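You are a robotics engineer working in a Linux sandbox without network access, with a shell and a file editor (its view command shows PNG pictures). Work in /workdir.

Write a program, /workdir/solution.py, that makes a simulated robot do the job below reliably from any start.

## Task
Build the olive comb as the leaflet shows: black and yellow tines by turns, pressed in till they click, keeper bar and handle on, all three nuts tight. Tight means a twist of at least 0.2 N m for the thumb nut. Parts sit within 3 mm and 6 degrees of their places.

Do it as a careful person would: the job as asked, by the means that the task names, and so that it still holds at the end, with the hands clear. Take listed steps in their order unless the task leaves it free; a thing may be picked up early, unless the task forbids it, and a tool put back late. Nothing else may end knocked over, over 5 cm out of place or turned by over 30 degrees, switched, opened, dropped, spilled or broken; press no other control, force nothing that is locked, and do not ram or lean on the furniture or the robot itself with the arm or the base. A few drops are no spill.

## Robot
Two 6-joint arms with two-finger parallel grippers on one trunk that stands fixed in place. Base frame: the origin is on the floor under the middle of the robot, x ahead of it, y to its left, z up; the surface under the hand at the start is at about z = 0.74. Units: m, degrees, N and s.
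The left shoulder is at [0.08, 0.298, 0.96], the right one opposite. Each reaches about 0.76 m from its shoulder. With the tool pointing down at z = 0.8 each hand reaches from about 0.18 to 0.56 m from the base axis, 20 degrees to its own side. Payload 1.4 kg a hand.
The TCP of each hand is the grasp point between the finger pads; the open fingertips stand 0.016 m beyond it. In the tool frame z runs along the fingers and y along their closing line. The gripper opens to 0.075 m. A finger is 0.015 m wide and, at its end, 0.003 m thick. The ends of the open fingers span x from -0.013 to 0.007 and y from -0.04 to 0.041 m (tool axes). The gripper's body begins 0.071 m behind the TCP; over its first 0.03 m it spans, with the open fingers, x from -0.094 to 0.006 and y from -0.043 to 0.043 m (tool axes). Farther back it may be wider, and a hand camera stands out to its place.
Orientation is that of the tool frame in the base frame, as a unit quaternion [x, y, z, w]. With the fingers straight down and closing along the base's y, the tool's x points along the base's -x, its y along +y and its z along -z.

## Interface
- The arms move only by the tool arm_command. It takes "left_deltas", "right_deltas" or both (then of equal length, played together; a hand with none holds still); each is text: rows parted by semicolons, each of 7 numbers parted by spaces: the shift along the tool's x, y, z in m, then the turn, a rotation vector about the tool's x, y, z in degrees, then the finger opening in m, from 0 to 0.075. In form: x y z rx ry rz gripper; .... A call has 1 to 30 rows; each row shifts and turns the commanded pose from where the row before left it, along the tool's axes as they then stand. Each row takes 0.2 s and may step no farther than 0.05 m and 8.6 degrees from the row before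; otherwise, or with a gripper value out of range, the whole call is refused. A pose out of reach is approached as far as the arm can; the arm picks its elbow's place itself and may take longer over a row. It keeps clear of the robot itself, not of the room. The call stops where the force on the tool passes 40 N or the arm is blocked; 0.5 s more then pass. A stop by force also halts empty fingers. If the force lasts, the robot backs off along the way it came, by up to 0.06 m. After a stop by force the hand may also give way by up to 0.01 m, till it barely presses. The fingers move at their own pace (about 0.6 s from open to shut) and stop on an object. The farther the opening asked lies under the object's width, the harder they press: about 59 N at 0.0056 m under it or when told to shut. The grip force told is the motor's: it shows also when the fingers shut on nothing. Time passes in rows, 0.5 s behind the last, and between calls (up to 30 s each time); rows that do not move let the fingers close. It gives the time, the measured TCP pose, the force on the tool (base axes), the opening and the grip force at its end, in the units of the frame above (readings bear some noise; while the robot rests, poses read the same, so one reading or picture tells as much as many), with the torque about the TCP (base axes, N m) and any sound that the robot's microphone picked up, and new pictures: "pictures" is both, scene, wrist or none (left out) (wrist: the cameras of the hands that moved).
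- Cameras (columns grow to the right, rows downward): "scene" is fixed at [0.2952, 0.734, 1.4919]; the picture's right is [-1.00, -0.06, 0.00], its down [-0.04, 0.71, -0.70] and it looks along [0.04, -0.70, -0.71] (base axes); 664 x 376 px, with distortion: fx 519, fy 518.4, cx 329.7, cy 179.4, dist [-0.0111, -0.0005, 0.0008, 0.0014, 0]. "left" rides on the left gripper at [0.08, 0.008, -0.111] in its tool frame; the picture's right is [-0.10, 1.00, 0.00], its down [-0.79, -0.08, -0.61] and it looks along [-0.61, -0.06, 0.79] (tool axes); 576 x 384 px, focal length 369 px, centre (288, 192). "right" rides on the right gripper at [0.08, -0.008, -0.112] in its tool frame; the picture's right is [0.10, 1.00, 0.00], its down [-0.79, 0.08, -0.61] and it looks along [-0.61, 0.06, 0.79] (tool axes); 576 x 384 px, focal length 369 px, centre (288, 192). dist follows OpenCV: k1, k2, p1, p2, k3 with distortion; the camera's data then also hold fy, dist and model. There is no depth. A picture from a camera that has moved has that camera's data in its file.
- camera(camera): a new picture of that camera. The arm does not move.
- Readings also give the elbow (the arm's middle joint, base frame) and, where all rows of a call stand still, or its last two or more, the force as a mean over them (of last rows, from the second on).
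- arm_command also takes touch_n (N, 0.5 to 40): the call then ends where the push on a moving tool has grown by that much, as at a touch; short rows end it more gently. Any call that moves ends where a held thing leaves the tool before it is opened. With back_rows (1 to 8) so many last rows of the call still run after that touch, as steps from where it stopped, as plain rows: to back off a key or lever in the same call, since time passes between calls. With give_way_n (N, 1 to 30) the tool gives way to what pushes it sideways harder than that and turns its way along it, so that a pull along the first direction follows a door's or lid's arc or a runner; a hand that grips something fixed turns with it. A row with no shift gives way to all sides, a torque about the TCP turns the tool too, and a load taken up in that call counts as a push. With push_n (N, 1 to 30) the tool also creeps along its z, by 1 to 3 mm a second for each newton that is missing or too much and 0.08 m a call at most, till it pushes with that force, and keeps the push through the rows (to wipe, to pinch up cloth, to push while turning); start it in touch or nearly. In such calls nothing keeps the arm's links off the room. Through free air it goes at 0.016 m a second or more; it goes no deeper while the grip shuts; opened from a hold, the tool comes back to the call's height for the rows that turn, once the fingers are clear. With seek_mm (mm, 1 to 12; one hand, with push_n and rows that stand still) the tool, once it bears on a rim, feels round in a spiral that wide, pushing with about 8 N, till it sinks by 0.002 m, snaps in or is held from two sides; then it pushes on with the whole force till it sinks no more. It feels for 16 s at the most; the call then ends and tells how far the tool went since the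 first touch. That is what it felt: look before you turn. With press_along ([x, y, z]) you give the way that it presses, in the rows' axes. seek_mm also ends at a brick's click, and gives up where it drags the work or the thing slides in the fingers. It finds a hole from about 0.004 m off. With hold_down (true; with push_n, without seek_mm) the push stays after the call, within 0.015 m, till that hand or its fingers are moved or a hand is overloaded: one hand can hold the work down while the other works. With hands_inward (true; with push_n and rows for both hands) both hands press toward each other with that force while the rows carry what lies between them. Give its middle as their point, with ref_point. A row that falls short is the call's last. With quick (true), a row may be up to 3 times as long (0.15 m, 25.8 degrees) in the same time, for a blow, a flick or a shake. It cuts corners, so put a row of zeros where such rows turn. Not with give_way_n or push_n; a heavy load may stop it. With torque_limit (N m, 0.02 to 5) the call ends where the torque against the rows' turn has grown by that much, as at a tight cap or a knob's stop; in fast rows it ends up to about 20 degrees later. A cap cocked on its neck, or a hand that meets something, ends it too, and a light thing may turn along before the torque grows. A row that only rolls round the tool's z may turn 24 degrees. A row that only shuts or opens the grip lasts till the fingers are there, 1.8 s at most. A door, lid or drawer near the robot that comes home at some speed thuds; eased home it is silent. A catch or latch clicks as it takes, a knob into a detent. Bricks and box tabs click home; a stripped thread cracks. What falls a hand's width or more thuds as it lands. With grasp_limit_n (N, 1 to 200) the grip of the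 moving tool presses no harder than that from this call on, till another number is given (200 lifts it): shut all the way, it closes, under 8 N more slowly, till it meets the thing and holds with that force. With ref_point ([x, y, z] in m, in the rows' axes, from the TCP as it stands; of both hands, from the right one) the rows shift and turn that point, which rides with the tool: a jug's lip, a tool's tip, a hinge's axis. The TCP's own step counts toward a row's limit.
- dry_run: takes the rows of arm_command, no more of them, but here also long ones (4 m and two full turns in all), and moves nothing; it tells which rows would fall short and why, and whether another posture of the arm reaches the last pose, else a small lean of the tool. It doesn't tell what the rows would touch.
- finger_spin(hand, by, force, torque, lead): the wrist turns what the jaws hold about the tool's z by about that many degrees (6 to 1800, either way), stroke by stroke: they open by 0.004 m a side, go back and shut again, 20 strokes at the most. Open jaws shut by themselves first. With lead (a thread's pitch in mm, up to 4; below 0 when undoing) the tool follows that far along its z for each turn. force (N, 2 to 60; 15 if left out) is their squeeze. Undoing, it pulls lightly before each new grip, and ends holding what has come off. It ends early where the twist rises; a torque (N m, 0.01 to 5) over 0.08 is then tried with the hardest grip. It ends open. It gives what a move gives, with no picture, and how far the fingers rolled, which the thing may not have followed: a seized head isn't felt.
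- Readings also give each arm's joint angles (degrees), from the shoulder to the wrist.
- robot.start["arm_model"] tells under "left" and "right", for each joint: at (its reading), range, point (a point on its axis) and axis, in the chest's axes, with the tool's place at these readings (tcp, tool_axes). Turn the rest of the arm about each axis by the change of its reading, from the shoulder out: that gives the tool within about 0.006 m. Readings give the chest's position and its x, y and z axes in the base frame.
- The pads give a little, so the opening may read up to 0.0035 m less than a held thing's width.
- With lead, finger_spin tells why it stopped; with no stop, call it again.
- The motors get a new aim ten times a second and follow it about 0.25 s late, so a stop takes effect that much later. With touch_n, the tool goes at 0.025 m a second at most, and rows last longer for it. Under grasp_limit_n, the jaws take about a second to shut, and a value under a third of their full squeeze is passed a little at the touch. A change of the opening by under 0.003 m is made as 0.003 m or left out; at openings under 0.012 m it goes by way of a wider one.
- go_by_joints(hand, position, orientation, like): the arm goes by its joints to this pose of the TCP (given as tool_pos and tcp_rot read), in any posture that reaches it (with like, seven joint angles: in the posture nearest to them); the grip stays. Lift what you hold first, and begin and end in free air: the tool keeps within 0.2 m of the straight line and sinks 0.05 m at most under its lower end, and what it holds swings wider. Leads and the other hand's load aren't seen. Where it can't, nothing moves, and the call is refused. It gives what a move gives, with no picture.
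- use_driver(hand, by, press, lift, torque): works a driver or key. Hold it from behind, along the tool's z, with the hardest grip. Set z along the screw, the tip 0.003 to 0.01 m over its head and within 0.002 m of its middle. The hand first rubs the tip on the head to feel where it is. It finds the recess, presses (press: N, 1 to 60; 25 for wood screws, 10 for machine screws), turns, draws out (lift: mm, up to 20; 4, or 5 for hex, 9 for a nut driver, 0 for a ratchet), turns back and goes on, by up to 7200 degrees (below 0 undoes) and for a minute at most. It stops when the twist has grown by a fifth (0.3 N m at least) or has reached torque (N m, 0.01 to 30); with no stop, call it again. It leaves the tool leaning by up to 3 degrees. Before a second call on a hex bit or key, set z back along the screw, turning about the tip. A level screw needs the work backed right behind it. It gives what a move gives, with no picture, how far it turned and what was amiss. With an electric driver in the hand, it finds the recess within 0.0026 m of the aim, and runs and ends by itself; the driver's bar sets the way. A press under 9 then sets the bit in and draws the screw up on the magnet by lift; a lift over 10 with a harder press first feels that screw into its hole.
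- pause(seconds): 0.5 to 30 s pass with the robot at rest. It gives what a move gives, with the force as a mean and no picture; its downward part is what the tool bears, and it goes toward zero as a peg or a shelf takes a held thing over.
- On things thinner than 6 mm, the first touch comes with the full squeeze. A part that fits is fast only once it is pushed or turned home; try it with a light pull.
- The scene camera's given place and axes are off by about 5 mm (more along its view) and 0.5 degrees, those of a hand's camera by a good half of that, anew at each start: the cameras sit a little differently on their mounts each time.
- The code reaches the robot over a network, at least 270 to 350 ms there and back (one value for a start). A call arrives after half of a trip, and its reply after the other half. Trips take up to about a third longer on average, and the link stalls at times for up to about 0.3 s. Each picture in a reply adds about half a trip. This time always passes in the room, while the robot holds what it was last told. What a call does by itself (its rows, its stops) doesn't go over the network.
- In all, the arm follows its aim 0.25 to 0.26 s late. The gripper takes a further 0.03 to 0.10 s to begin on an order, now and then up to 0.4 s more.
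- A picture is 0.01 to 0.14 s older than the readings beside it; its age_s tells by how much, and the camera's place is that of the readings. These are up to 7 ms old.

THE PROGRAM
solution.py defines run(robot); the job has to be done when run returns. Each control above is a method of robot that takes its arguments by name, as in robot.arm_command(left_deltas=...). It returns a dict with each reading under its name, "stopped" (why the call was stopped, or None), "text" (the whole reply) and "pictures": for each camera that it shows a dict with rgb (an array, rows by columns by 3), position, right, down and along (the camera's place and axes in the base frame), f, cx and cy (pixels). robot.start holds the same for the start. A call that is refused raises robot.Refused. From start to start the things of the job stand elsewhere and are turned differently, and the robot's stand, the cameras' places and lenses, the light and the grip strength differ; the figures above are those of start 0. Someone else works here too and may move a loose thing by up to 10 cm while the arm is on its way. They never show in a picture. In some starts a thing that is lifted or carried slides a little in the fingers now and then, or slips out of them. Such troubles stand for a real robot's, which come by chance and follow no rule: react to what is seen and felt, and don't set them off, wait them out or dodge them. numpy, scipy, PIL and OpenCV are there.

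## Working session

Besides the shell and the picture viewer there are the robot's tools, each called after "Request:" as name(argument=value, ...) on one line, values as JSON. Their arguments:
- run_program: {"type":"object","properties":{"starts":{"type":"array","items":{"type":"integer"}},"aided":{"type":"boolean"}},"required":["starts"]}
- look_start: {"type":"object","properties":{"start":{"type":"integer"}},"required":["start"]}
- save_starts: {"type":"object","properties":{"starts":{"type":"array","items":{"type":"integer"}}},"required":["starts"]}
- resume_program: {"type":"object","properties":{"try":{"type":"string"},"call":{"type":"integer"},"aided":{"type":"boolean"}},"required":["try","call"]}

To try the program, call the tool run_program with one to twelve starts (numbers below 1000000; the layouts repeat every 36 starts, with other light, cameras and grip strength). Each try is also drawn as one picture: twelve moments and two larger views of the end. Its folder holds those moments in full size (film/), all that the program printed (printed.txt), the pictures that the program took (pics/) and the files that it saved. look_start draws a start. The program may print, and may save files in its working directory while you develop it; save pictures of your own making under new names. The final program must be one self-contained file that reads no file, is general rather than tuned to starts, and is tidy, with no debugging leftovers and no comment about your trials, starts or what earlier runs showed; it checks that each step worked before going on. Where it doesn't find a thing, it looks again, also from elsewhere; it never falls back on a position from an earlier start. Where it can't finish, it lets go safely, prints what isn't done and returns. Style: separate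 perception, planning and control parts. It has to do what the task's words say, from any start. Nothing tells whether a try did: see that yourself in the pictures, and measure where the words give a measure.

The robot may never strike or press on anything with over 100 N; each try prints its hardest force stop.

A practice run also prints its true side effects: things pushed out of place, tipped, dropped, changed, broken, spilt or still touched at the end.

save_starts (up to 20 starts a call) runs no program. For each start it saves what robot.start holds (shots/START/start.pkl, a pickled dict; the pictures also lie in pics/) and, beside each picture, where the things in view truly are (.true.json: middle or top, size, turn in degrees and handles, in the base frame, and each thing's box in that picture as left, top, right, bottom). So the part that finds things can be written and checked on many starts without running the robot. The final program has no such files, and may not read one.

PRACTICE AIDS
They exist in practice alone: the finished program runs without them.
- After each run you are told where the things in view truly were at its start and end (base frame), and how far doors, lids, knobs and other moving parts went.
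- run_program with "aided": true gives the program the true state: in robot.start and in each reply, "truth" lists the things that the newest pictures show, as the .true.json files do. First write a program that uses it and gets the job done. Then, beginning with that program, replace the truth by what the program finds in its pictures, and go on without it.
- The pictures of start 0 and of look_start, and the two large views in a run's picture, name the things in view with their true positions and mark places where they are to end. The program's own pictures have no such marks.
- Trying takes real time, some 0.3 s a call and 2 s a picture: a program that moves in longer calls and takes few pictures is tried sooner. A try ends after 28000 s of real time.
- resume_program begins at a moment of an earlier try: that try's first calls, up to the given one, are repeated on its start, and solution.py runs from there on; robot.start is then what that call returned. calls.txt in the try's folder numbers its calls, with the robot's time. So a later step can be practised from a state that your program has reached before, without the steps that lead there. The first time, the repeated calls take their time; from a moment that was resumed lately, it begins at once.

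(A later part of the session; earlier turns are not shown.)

```bash
cd /workdir && ls && wc -l src/*.py dev/rec.py dev/x4.py && cat build.py dev/rec.py dev/x4.py
```

```text
build.py
dev
k0.py
mont.py
pics
runs
shots
solution.py
src
src_v0
start0
tab.py
v
  199 src/a_geometry.py
  289 src/b_shapes.py
  578 src/c_perception.py
  131 src/d_planning.py
  296 src/e_grips.py
  172 src/f_control.py
  228 src/g_job.py
   94 dev/rec.py
   22 dev/x4.py
 2009 total
# build.py [final | devmain [run snaplabel]]
import glob,sys,pickle,zlib,base64
s=''.join(open(f).read() for f in sorted(glob.glob('/workdir/src/*.py'))).rstrip()+'\n'
open('/workdir/dev/sol.py','w').write(s)
if len(sys.argv)>1:
    if sys.argv[1]!='final':
        snap=label=None;n=0
        if len(sys.argv)>2:
            label=sys.argv[3];n,b=pickle.load(open(glob.glob(f'/workdir/runs/{sys.argv[2]}/snaps.pkl')[0],'rb'))[label];snap=base64.b64encode(b).decode();print('resume at call',n)
        s+=open('/workdir/dev/rec.py').read()+open(f'/workdir/dev/{sys.argv[1]}.py').read()+f'\nSNAP_LABEL={label!r}\nSNAP={snap!r}\nSNAP_BASE={n}\n'
    compile(s,'s','exec')
    open('/workdir/solution.py','w').write(s)

# ---------------- dev only
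import pickle, time as _time, traceback, base64, zlib
np.set_printoptions(precision=2, suppress=True, linewidth=200)
_OUT = []
import sys as _sys, types as _types
_m = _sys.modules['solx'] = _types.ModuleType('solx')
for _c in (Lead, Step): _c.__module__ = 'solx'; setattr(_m, _c.__name__, _c)
_REC = None
def say(*a):
    _OUT.append('[%d %.0f] ' % (len(_REC.log) - 1, _REC.t) + ' '.join(('%.2f' % x) if isinstance(x, float) else str(x) for x in a))
class Rec:
    def __init__(s, robot):
        global _REC
        _REC = s
        s.robot = robot; s.start = robot.start; s.Refused = robot.Refused; s.log = [('start', {}, robot.start)]; s.t = robot.start.get('time', 0); s.snaps = {}; s.job = None; s.t0 = _time.time()
    def __getattr__(s, name):
        def f(**kw):
            r = getattr(s.robot, name)(**kw)
            k = dict(r); s.t = r.get('time', s.t)
            if r.get('pictures'):
                k['pictures'] = {c: {**p, 'rgb': None} for c, p in r['pictures'].items()}
                if s.job: k['world'] = zlib.compress(pickle.dumps(s.job.world.__dict__), 1)
            if s.job: k['aim_before'] = dict(s.job.arms.aim)
            k['real'] = _time.time() - s.t0
            s.log.append((name, kw, k))
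            extra = [l for l in r['text'].split('\n') if not l.startswith(('time', 'left', 'right', 'chest', 'stops so', 'stopped'))]
            if name != 'camera' and (extra or r.get('stopped')): say('  TEXT', r.get('stopped') or '', '|'.join(extra)[:300])
            return r
        return f
    def snap(s, label):
        j = s.job
        s.snaps[label] = (len(s.log) - 1 + SNAP_BASE * (s.start['time'] > 0), zlib.compress(pickle.dumps((j.world.__dict__, {k: v for k, v in j.arms.__dict__.items() if k not in ('robot', 'world', 'reply')}, {k: v for k, v in j.__dict__.items() if k not in ('arms', 'world', 'lookout', 'hands')})), 1))
        say('SNAP', label)
    def save(s):
        say('real time', _time.time() - s.t0, 'cpu', _time.process_time(), 'pictures', sum(len(r.get('pictures') or ()) for _, _, r in s.log))
        pickle.dump(s.log, open('log.pkl', 'wb')); pickle.dump(s.snaps, open('snaps.pkl', 'wb')); open('out.txt', 'w').write('\n'.join(_OUT) + '\n')
_fitted = fitted
_M = []
def fitted(*a, **k):
    t, m = _fitted(*a, **k); _M.append('%d/%d' % (m.shown, m.expected)); return t, m
def _seeing(f):
    def g(world, view, name, *a, **k):
        before = world.place[name]; _M.clear()
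        tool = world.pose(view.camera)
        ok = f(world, view, name, *a, **k); d = inverse(before) @ world.place[name]
        say('  ' + f.__name__, view.camera, name, ok, *_M, (d[:3, 3] / MM).round(1), (rotation_vector(d) / DEG).round(1), 'arm', ((world.pose(view.camera) - tool)[:3, 3] / MM).round(1))
        return ok
    return g
track, recognise = _seeing(track), _seeing(recognise)
def _moving(f):
    def g(self, side, goal, *a, **k):
        r = f(self, side, goal, *a, **k)
        say('   ', f.__name__, side[0], (goal[:3, 3] / MM).round(), 'lean %d' % round(np.arccos(-goal[2, 2]) / DEG), 'miss', (self.miss(side, goal) / MM).round(1), 'bias', (self.lead[side].terms[:, 0] / DEG).round(1), self.lead[side].terms[:, 1].round(1), 'F', self.reply[side + '_contact_force'], 'gap %.1f' % (self.world.gap[side] / MM))
        return r
    return g
Arms.travel, Arms.glide = _moving(Arms.travel), _moving(Arms.glide)
def _short(x):
    if isinstance(x, np.ndarray): return '(%.3f %.3f %d)' % (x[0, 3], x[1, 3], yaw_of(x) / DEG) if x.shape == (4, 4) else str(x.round(3)) if x.size < 7 else 'arr%d' % len(x)
    if isinstance(x, Step): return x.name
    if isinstance(x, (tuple, list)): return '(' + ' '.join(map(_short, x)) + ')'
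    return '%.4f' % x if isinstance(x, float) else str(x)[:30]
def _traced(f):
    def g(self, *a, **k):
        say('>', f.__name__, *map(_short, a))
        r = f(self, *a, **k)
        if r is not None: say('<', f.__name__, _short(r))
        return r
    return g
for _c, _names in ((Job, 'take lower let_go shift_on_table arrange tighten wiggle put_back rake'), (Lookout, 'find_again'), (Arms, 'press')):
    for _n in _names.split():
        if hasattr(_c, _n): setattr(_c, _n, _traced(getattr(_c, _n)))
def truth(name, near=None):
    for _, _, r in _REC.log[::-1]:
        if r.get('pictures'):
            ts = [t for t in r.get('truth') or [] if name in t['name']]
            if near is not None: ts = sorted(ts, key=lambda t: length(np.array(t['centre']) - near))[:1]
            return [(t['centre'], t['yaw'], t['tilt']) for t in ts]
def run(robot):
    rec = Rec(robot)
    try:
        resumed = robot.start.get('time', 1) > 0
        if resumed:
            first = robot.start if 'left_tool_pos' in robot.start else robot.pause(seconds=0.5)
            rec.start = {**first, 'pictures': {'scene': dict(right=[1, 0, 0], down=[0, 1, 0], along=[0, 0, 1], position=[0, 0, 0])}}
        job = rec.job = Job(rec)
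        if SNAP and resumed:
            w, a, j = pickle.loads(zlib.decompress(base64.b64decode(SNAP)))
            job.world.__dict__.update(w); job.arms.__dict__.update(a); job.__dict__.update(j)
        main(job, rec, SNAP_LABEL if resumed else None)
    except Exception:
        say(traceback.format_exc()); print(_OUT[-1][-200:])
    finally:
        rec.save()
def main(job, rec, label):
    w, a = job.world, job.arms
    def attempt(f, *args):
        for _ in range(3):
            try: return f(*args)
            except Trouble as t:
                say('TROUBLE', t); rec.snap('trouble%d' % len(rec.log))
                if any(w.held(h) for h in SIDES): raise
                if isinstance(t, Lost): job.lookout.find_again(t.name)
        raise Trouble('gave up')
    if not label:
        job.lookout.survey(); job.steps = leaflet_steps(w); rec.snap('surveyed')
        attempt(job.arrange)
    while job.steps:
        s = job.steps[0]; rec.snap(s.name)
        attempt(job.fit, s)
        if s.name in NUTS:
            rec.snap('turn ' + s.name)
            h, holds = job.tighten(s); rec.snap('snug ' + s.name)
            a.view(h); say(truth('nut', w.pose(s.name)[:3, 3]), truth('bar'), w.place[s.name][2, 3] / MM)
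            a.set_fingers(h, .036)
        job.steps.pop(0)
```

```bash
cd /workdir && cat src/a_geometry.py src/b_shapes.py
```

```text
"""Build the olive comb: yellow tines, black tines, keeper bar, two nuts, handle, last nut.

The file has five parts.
  Models      poses, the arm's kinematics and the shapes of the parts
  Perception  fits the shapes to the pictures, and calibrates the arms as it does so
  Planning    grasps, places on the table and collision-free paths
  Control     rows for the arms, with the joints' friction taken out
  Job         the leaflet's steps, each of them checked
Poses are 4 x 4 matrices. Lengths are metres, but the drawings of the shapes are in millimetres.
"""
import copy
import functools
import itertools
from dataclasses import dataclass

import cv2
import numpy as np
from scipy.ndimage import gaussian_filter1d
from scipy.spatial import cKDTree
from scipy.spatial.transform import Rotation

MM = 1e-3
DEG = np.pi / 180
TABLE_Z = 0.74
SIDES = ("left", "right")
OTHER = {"left": "right", "right": "left"}


class Trouble(Exception):
    """A step did not work out."""


class Lost(Trouble):
    """A thing is not where it was taken to be."""

    def __init__(self, name):
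        super().__init__(f"the {name} is not where it was")
        self.name = name


# =============================================================================================
# Models: poses
# =============================================================================================

def pose(rotation=np.eye(3), position=(0, 0, 0)):
    out = np.eye(4)
    out[:3, :3], out[:3, 3] = rotation, position
    return out


def shift(x=0.0, y=0.0, z=0.0):
    return pose(position=(x, y, z))


def turn(x=0.0, y=0.0, z=0.0):
    """The pose that a rotation vector stands for."""
    return pose(cv2.Rodrigues(np.array([x, y, z], float))[0])


def nudge(six):
    """The pose of a shift and a rotation vector."""
    return shift(*six[:3]) @ turn(*six[3:])


def rotation_vector(frame):
    return Rotation.from_matrix(frame[..., :3, :3]).as_rotvec()


def inverse(frame):
    return np.linalg.inv(frame)


def apply(frame, points):
    """Points (n x 3) as one pose, or each of a stack of poses, moves them."""
    return points @ np.swapaxes(frame[..., :3, :3], -1, -2) + frame[..., None, :3, 3]


def length(vectors):
    return np.linalg.norm(vectors, axis=-1)


def unit(vectors):
    return vectors / np.maximum(length(vectors), 1e-12)[..., None]


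def wrap(angle, period=2 * np.pi):
    return (angle + period / 2) % period - period / 2


def on_table(x, y, yaw):
    """One pose, or a stack of poses, flat on the table."""
    x, y, yaw = np.broadcast_arrays(x, y, yaw)
    out = np.zeros(x.shape + (4, 4)) + shift(z=TABLE_Z)
    out[..., 0, 0] = out[..., 1, 1] = np.cos(yaw)
    out[..., 1, 0], out[..., 0, 1] = np.sin(yaw), -np.sin(yaw)
    out[..., 0, 3], out[..., 1, 3] = x, y
    return out


def yaw_of(frame):
    return np.arctan2(frame[..., 1, 0], frame[..., 0, 0])


def tilt_of(frame):
    return np.arccos(np.clip(frame[..., 2, 2], -1, 1))


def between(start, end, shares):
    """Poses along the straight way from one pose to another."""
    spin = rotation_vector(inverse(start) @ end)
    way = end[:3, 3] - start[:3, 3]
    return np.array([shift(*(way * s)) @ start @ turn(*(spin * s)) for s in shares])


def hinge_twists(points, axes):
    """The twists (6 x n: velocity at the origin, spin) of unit turns about lines."""
    return np.c_[np.cross(points, axes), axes].T


def frame_twists(frame):
    """The twists (6 x 6) of unit shifts along, and unit turns about, a frame's axes."""
    shifts = np.vstack([frame[:3, :3], np.zeros((3, 3))])
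    return np.hstack([shifts, hinge_twists(frame[:3, 3], frame[:3, :3].T)])


def from_axes(axes, position):
    """The pose with the proper rotation that is nearest to three rounded axes."""
    u, _, vt = np.linalg.svd(np.transpose(axes))
    return pose(u @ vt, position)


# =============================================================================================
# Models: the arm
# =============================================================================================

ARM_BASE = {"left": shift(0.06, 0.3, 0.96), "right": shift(0.06, -0.3, 0.96)}
READING_SIGNS = {"left": np.array([-1, 1, 1, 1, 1, 1]), "right": np.array([1, 1, 1, 1, -1, -1])}
READING_ZEROS = np.array([0, 0, 90, 90, 90, 0])
JOINT_LOW = np.array([-120, -60, -88, -178, -88, -118]) * DEG
JOINT_HIGH = np.array([120, 118, 85, -2, 88, 118]) * DEG
JOINT_AXES = np.array([[0, 0, 1], [0, 1, 0], [0, 1, 0], [0, 1, 0], [1, 0, 0], [0, 0, 1.0]])
LINKS = np.array([[0, 0, 0], [20, 0, 0], [0, 0, 264], [245, 0, 60], [0, 0, -74], [0, 0, 0]]) * MM
FINGERS_DOWN = turn(y=np.pi)
WRIST_TO_TOOL = FINGERS_DOWN @ shift(0.044, 0, 0.1663)
CAMERA_MOUNT = {
    "left": from_axes([[-0.0974, 0.9953, 0], [-0.7872, -0.077, -0.6119], [-0.609, -0.0597, 0.791]],
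                      (0.0802, 0.0081, -0.1118)),
    "right": from_axes([[0.0974, 0.9953, 0], [-0.7872, 0.077, -0.6119], [-0.609, 0.0597, 0.791]],
                       (0.0802, -0.0081, -0.1118)),
}


def link_frames(joints):
    """The frames after each joint, and then the tool's, from the arm's base."""
    frames = [np.eye(4)]
    for link, axis, angle in zip(LINKS, JOINT_AXES, joints):
        frames.append(frames[-1] @ pose(cv2.Rodrigues(axis * angle)[0], link))
    return np.array(frames[1:] + [frames[-1] @ WRIST_TO_TOOL])


def joint_twists(frames):
    axes = np.einsum("nij,nj->ni", frames[:6, :3, :3], JOINT_AXES)
    return hinge_twists(frames[:6, :3, 3], axes)


def solve_joints(tools):
    """Joint angles for tool poses (from the arm's base), and the reach that is left over."""
    wrist = tools @ inverse(WRIST_TO_TOOL)
    x, y, z = np.moveaxis(wrist[..., :3, 3], -1, 0)
    swing = np.arctan2(y, x)
    rest = on_table(0, 0, -swing)[..., :3, :3] @ wrist[..., :3, :3]
    pitch = np.arctan2(rest[..., 0, 2], rest[..., 2, 2])
    sway = -np.arcsin(np.clip(rest[..., 1, 2], -1, 1))
    roll = np.arctan2(rest[..., 1, 0], rest[..., 1, 1])
    ahead = np.hypot(x, y) - LINKS[1, 0] - LINKS[4, 2] * np.sin(pitch)
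    up = z - LINKS[4, 2] * np.cos(pitch)
    upper, fore, span = length(LINKS[2]), length(LINKS[3]), np.hypot(ahead, up)
    bend = np.arccos(np.clip((span**2 - upper**2 - fore**2) / (2 * upper * fore), -1, 1))
    shoulder = np.arctan2(ahead, up) - np.arctan2(fore * np.sin(bend), upper + fore * np.cos(bend))
    elbow = bend - np.arctan2(LINKS[3, 0], LINKS[3, 2])
    joints = np.stack([swing, shoulder, elbow, pitch - shoulder - elbow, sway, roll], -1)
    return joints, upper + fore - span


def sag_loads(joints):
    """Roughly the torques (N m) of the arm's own weight on shoulder and elbow."""
    shoulder, elbow = joints[..., 1], joints[..., 2]
    on_elbow = 4.2 * np.cos(shoulder + elbow - 0.24)
    return np.stack([7.2 * np.sin(shoulder) + on_elbow, on_elbow], -1)


def leaning(heading, lean, cant=0.0):
    """The tool's orientation when it points down, and ahead by `lean` towards `heading`.

    The closing line stays level, unless `cant` turns the tool about its own x axis.
    """
    return turn(z=heading) @ turn(y=-lean) @ FINGERS_DOWN @ turn(x=cant)


# =============================================================================================
# Models: the shapes of the parts
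# =============================================================================================

ORANGE, GREEN, YELLOW, BLACK, METAL, WOOD, REDDISH, BRIGHT, DARK, CREASE = range(10)
PLAIN = -1                      # hides what lies behind it, but its own edges are not used

SOCKET_TOP = 24 * MM
SOCKET_X = np.arange(-5, 6) * 20 * MM
RACK_TOP = 16 * MM
TINE_PEG = 11 * MM              # a tine's origin is under its collar, above the peg
TINE_HEIGHT = {BLACK: 88 * MM, YELLOW: 66 * MM}
RACK_SLOTS = {BLACK: [shift((i - 2.5) * 36 * MM, 24 * MM, RACK_TOP) for i in range(6)],
              YELLOW: [shift((i - 2) * 36 * MM, -24 * MM, RACK_TOP) for i in range(5)]}
BAR_SEAT = shift(z=28 * MM)
HANDLE_HOLE = 68 * MM           # from the handle's middle, along its y
HANDLE_SEAT = shift(y=-62 * MM - HANDLE_HOLE)
NUT_LOBES = 0.6 * MM            # by which its rim is not round
PITCH = 1 * MM


@dataclass(frozen=True)
class Stud:
    """A stud in the head's frame: its place, its top and the face that its nut bears on."""
    x: float
    y: float
    top: float
    seat: float


BAR_STUDS = (Stud(143 * MM, 0, 53 * MM, 40 * MM), Stud(-143 * MM, 0, 53 * MM, 40 * MM))
HANDLE_STUD = Stud(0, -62 * MM, 31.5 * MM, 19 * MM)


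class Solid:
    """A convex body between two polygons that have as many corners."""

    def __init__(self, low, high, look):
        low, high = np.array(low, float) * MM, np.array(high, float) * MM
        n = len(low)
        this = np.arange(n)
        after = (this + 1) % n
        self.look = look
        self.corners = np.vstack([low, high])
        self.middle = self.corners.mean(0)
        normals = np.vstack([np.cross(high[after] - low, high - low[after]),
                             np.cross(low, low[after]).sum(0), np.cross(high, high[after]).sum(0)])
        faces = np.vstack([(low + low[after] + high + high[after]) / 4, low.mean(0), high.mean(0)])
        self.normals = unit(normals) * np.sign(((faces - self.middle) * normals).sum(1))[:, None]
        self.offsets = (self.normals * faces).sum(1)
        self.starts = np.vstack([low, low, high])
        self.ends = np.vstack([high, low[after], high[after]])
        self.face_a = self.normals[np.tile(this, 3)]
        self.face_b = self.normals[np.r_[(this - 1) % n, [n] * n, [n + 1] * n]]


class Loop:
    """A closed line on a face; `look` says how its inside differs from its outside."""

    def __init__(self, points, look, facing=1):
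        self.look = look
        self.starts = np.array(points, float) * MM
        self.ends = np.roll(self.starts, -1, 0)
        self.middle = self.starts.mean(0)
        self.face_a = np.tile([0.0, 0.0, facing], (len(self.starts), 1))
        self.face_b = -self.face_a


class Shape:
    """Solids and loops, and probes: points that should (+) or should not (-) show a colour.

    Edges under the height `shaded` are lost in the thing's own shadow.
    """

    def __init__(self, solids, loops=(), probes=(), shaded=-np.inf):
        parts = [*solids, *loops]
        counts = [len(part.starts) for part in parts]
        self.solids = solids
        self.probes = [(np.array(points, float) * MM, look, w) for points, look, w in probes]
        self.starts = np.vstack([part.starts for part in parts])
        self.ends = np.vstack([part.ends for part in parts])
        self.face_a = np.vstack([part.face_a for part in parts])
        self.face_b = np.vstack([part.face_b for part in parts])
        self.middles = np.repeat([part.middle for part in parts], counts, 0)
        self.looks = np.repeat([part.look for part in parts], counts)
        self.looks[np.maximum(self.starts, self.ends)[:, 2] < shaded * MM] = PLAIN
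        self.is_loop = np.repeat([isinstance(part, Loop) for part in parts], counts)
        self.corners = np.vstack([solid.corners for solid in solids])
        self.normals = np.vstack([solid.normals for solid in solids])
        self.offsets = np.concatenate([solid.offsets for solid in solids])
        self.first_faces = np.cumsum([0] + [len(solid.offsets) for solid in solids[:-1]])
        self.solid_looks = np.array([solid.look for solid in solids])
        self.centre = (self.corners.min(0) + self.corners.max(0)) / 2
        self.radius = length(self.corners - self.centre).max()

    def cloud(self):
        """Points along all edges and just under all faces, a few millimetres apart."""
        edges = [np.linspace(a, b, int(length(b - a) / (5 * MM)) + 2)
                 for a, b in zip(self.starts, self.ends)]
        lattice = np.array(grid(*(np.arange(high - 0.1 * MM, low, -10 * MM) for low, high
                                  in zip(self.corners.min(0), self.corners.max(0)))))
        skin = lattice[abs(self.distance(lattice) + 4 * MM) < 4 * MM]
        return thinned(np.vstack([self.corners, *edges, skin]), 4 * MM)

    def distance(self, points):
        """How far points lie outside the shape, at least; below zero inside it."""
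        beyond = points @ self.normals.T - self.offsets
        return np.maximum.reduceat(beyond, self.first_faces, -1).min(-1)

    def cast(self, eye, points):
        """The share of the way from the eye to each point at which it meets the shape, and the
        look of what it meets."""
        shares, looks = np.full(len(points), np.inf), np.full(len(points), PLAIN)
        near = length(np.cross(unit(points - eye), self.centre - eye)) < self.radius
        if near.any():
            slope = (points[near] - eye) @ self.normals.T + 1e-15
            crossing = (self.offsets - self.normals @ eye) / slope
            enter = np.maximum.reduceat(np.where(slope < 0, crossing, 0), self.first_faces, 1)
            leave = np.minimum.reduceat(np.where(slope > 0, crossing, 9), self.first_faces, 1)
            enter[enter >= leave] = np.inf
            shares[near], looks[near] = enter.min(1), self.solid_looks[enter.argmin(1)]
        return shares, looks

    def outline(self, eye, spacing):
        """Points on silhouettes and facing loops, an angle apart: places, outward ways, edges."""
        sight = eye - self.starts
        front_a, front_b = (sight * self.face_a).sum(1) > 0, (sight * self.face_b).sum(1) > 0
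        edges = np.flatnonzero((front_a != front_b) & (self.looks != PLAIN)
                               & (front_a | ~self.is_loop))
        angles = length(unit(sight[edges]) - unit(eye - self.ends[edges]))
        passed = np.r_[0, np.cumsum(angles)]
        marks = np.arange(spacing / 2, passed[-1], spacing)
        index = np.searchsorted(passed, marks) - 1
        edges, share = edges[index], (marks - passed[index]) / angles[index]
        along = self.ends[edges] - self.starts[edges]
        points = self.starts[edges] + share[:, None] * along
        outward = unit(np.cross(along, points - eye))
        outward *= np.sign(((points - self.middles[edges]) * outward).sum(1))[:, None]
        return points, outward, edges


def thinned(points, spacing):
    return points[np.unique(np.floor(points / spacing), axis=0, return_index=True)[1]]


def level(corners, z):
    return [(x, y, z) for x, y in corners]


def rectangle(x0, x1, y0, y1, z):
    return level([(x0, y0), (x1, y0), (x1, y1), (x0, y1)], z)


def circle(x, y, z, radius):
    angles = np.arange(12) * 30 * DEG
    radius = radius * 1.015         # as wide, on average, as the true circle
    return level(zip(x + radius * np.cos(angles), y + radius * np.sin(angles)), z)


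def box(x0, x1, y0, y1, z0, z1, look=PLAIN):
    return Solid(rectangle(x0, x1, y0, y1, z0), rectangle(x0, x1, y0, y1, z1), look)


def cone(x, y, z0, z1, r0, r1, look=PLAIN):
    return Solid(circle(x, y, z0, r0), circle(x, y, z1, r1), look)


def grid(xs, ys, zs):
    return list(itertools.product(xs, ys, zs))


def head_shape():
    """The origin is on the table under the middle socket; the neck points along -y."""
    web = [(-50.6, -17), (50.6, -17), (16, -60), (-16, -60)]
    solids = [box(-159.3, 159.3, -17, 17, 0.8, 11.2, ORANGE),
              box(-16, 16, -85.8, -17, 0.8, 7, ORANGE),
              Solid(level(web, 0.8), level(web, 5.7), ORANGE)]
    loops = []
    for s in (1, -1):
        solids += [box(s * 127.4, s * 158.5, -12.4, 12.4, 11, 27.7, ORANGE),
                   box(s * 11, s * 16, -85.8, -17, 7, 16, ORANGE)]
        loops += [Loop(rectangle(s * 127.4, s * 158.5, -12.4, 12.4, 27.7), CREASE),
                  Loop(rectangle(s * 11, s * 16, -85.8, -19, 16), CREASE)]
    for stud in (*BAR_STUDS, HANDLE_STUD):
        solids.append(cone(stud.x / MM, stud.y / MM, 7, stud.top / MM, 3, 3))
    for x in SOCKET_X / MM:
        solids.append(cone(x, 0, 11, 24, 9.1, 9.1, ORANGE))
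        loops += [Loop(circle(x, 0, 24, 9.1), CREASE), Loop(circle(x, 0, 22.4, 4.1), DARK)]
    along = np.linspace(-150, 150, 11)
    inside = grid(along, (-9, 9), [8]) + grid((-11, 11), (-30, -45, -60, -76), [7])
    around = (grid(along, [36], [8]) + grid((-150, -110, -70, 70, 110, 150), [-36], [8])
              + grid((-178, 178), (-9, 9), [8]) + grid((-34, 34), [-76], [7]))
    return Shape(solids, loops, [(inside, ORANGE, 1), (around, ORANGE, -1)])


def rack_shape():
    inside = grid(np.linspace(-100, 100, 6), (-38, 0, 38), [16])
    around = grid((-90, -30, 30, 90), (-68, 68), [8]) + grid((-130, 130), (-30, 0, 30), [8])
    return Shape([box(-112, 112, -48, 48, 0, 16)],
                 [Loop(rectangle(-112.1, 112.1, -48.1, 48.1, 16), CREASE)],
                 [(inside, WOOD, 1), (around, WOOD, -1)])


def tine_shape(colour):
    top = TINE_HEIGHT[colour] / MM
    solids = [cone(0, 0, -TINE_PEG / MM, 0, 3.8, 3.8, colour), cone(0, 0, 0, 4.3, 7.6, 7.6, colour),
              cone(0, 0, 4.3, top - 22, 4.7, 4.7, colour),
              cone(0, 0, top - 22, top, 4.7, 2.3, colour)]
    return Shape(solids, [], [(grid([0], [0], np.linspace(3, top - 10, 6)), colour, 0.25)])


def bar_shape():
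    holes = [(x, 6) for x in SOCKET_X / MM] + [(stud.x / MM, 3.7) for stud in BAR_STUDS]
    loops = [Loop(rectangle(-160, 160, -12, 12, 12), BRIGHT)]
    loops += [Loop(circle(x, 0, 12, radius), DARK) for x, radius in holes]
    inside = (grid((-154, -132, -116, 116, 132, 154), (-5, 5), [12])
              + grid(range(-90, 91, 20), (-7, 7), [12]))
    around = grid(np.linspace(-150, 150, 9), (-28, 28), [8]) + grid((-172, 172), (-6, 0, 6), [10])
    return Shape([box(-160, 160, -12, 12, 0, 12)], loops,
                 [(inside, METAL, 1), (around, METAL, -1)])


def handle_shape():
    section = [(-8.7, -13), (8.7, -13), (13, -8.7), (13, 8.7), (8.7, 13), (-8.7, 13), (-13, 8.7),
               (-13, -8.7)]
    rings = [[(x * size, y, 13 + z * size) for x, z in section]
             for y, size in ((-92, 0.68), (-87.7, 1), (33.7, 1), (38, 0.68))]
    grip = [Solid(a, b, WOOD) for a, b in itertools.pairwise(rings)]
    loops = [Loop(rectangle(-10, 10, 38, 92, 19.1), BRIGHT),
             Loop(circle(0, HANDLE_HOLE / MM, 19.1, 3.55), DARK)]
    along = np.linspace(-82, 28, 6)
    around = grid((-29, 29), along, [13]) + grid((-5, 5), (-110, 56), [13])
    return Shape([*grip, box(-10, 10, 36, 92, 7, 19.1)], loops,
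                 [(grid((-5, 5), along, [13]), WOOD, 0.7), (around, WOOD, -0.9),
                  (grid((-4, 4), (48, 58, 82), [19]), METAL, 0.3),
                  (grid((-24, 24), (58, 82), [13]), METAL, -0.3)], shaded=8)


def nut_shape():
    return Shape([cone(0, 0, 0, 4.7, 6, 6), cone(0, 0, 4.7, 17, 13.1, 13.1, GREEN)],
                 [Loop(circle(0, 0, 17, 3.1), DARK)],
                 [(circle(0, 0, 12, 8), GREEN, 1), (circle(0, 0, 11, 25), GREEN, -2)])


def leaflet_shape():
    """A sheet that leans on its stand, known by the three rows of combs that are drawn on it."""
    def strokes(middles):
        return [(x + along, -96.5 + 0.451 * (up - 0.2 * along), 0.892 * (up - 0.2 * along))
                for x, up in middles for along in (-36, -12, 12, 36)]

    drawn = [(0, 216), (133, 216), (-133, 120), (0, 120), (133, 120), (-133, 46), (0, 46)]
    blank = [(x, up + 24) for x, up in drawn] + [(x, up - 28) for x, up in drawn]
    return Shape([Solid(rectangle(-210, 210, -96.5, 96.5, 0), rectangle(-210, 210, 35, 40, 265),
                        PLAIN)], [],
                 [(strokes([(-133, 216)]), ORANGE, 0.4), (strokes(drawn), REDDISH, 0.6),
                  (strokes(blank), REDDISH, -0.6)])


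@functools.lru_cache(maxsize=None)
def hand_shape(gap_mm):
    """Fingers, gripper body, wrist motor and camera, in the tool's frame."""
    camera = [[(x, y, z) for x, z in ((90, -104), (104, -122), (85, -137), (70, -119))]
              for y in (-22, 22)]
    solids = [box(-94, 6, -43, 43, -101, -70), cone(-44, 0, -240, -101, 36, 36),
              Solid(*camera, PLAIN), box(-10, 80, -12, 12, -130, -114)]
    sections = [(16, -6.5, 3), (-12, -28, 7.5), (-40, -54, 19), (-56, -88, 25), (-70, -88, 28)]
    for s in (1, -1):
        rings = [rectangle(back, 6.3, s * gap_mm / 2, s * (gap_mm / 2 + thick), z)
                 for z, back, thick in sections]
        solids += [Solid(a, b, PLAIN) for a, b in zip(rings, rings[1:])]
    return Shape(solids)


# A finger's outline as its own camera sees it, from the outer flank over the tip to the back edge;
# y counts from the pad.
FINGER_OUTLINE = np.array([[6.47, 24.6, -54], [6.08, 7.47, -11.91], [6.2, 2.55, 15.32],
                           [4.77, 0.26, 15.9], [-7.64, -0.37, 12.4], [-47.34, 1.99, -32.43]]) * MM

TINES = {f"{word} tine {i + 1}": colour for word, colour in (("yellow", YELLOW), ("black", BLACK))
         for i in range(len(RACK_SLOTS[colour]))}
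NUTS = ("nut 1", "nut 2", "nut 3")
SHAPES = {"head": head_shape(), "rack": rack_shape(), "bar": bar_shape(), "handle": handle_shape(),
          "leaflet": leaflet_shape(), **{name: nut_shape() for name in NUTS},
          **{name: tine_shape(colour) for name, colour in TINES.items()}}
LYING = {name: shift(z=7.5 * MM) @ turn(y=np.pi / 2 + 4.5 * MM / TINE_HEIGHT[TINES[name]])
         if name in TINES else np.eye(4) for name in SHAPES}     # how each thing rests on the table
```

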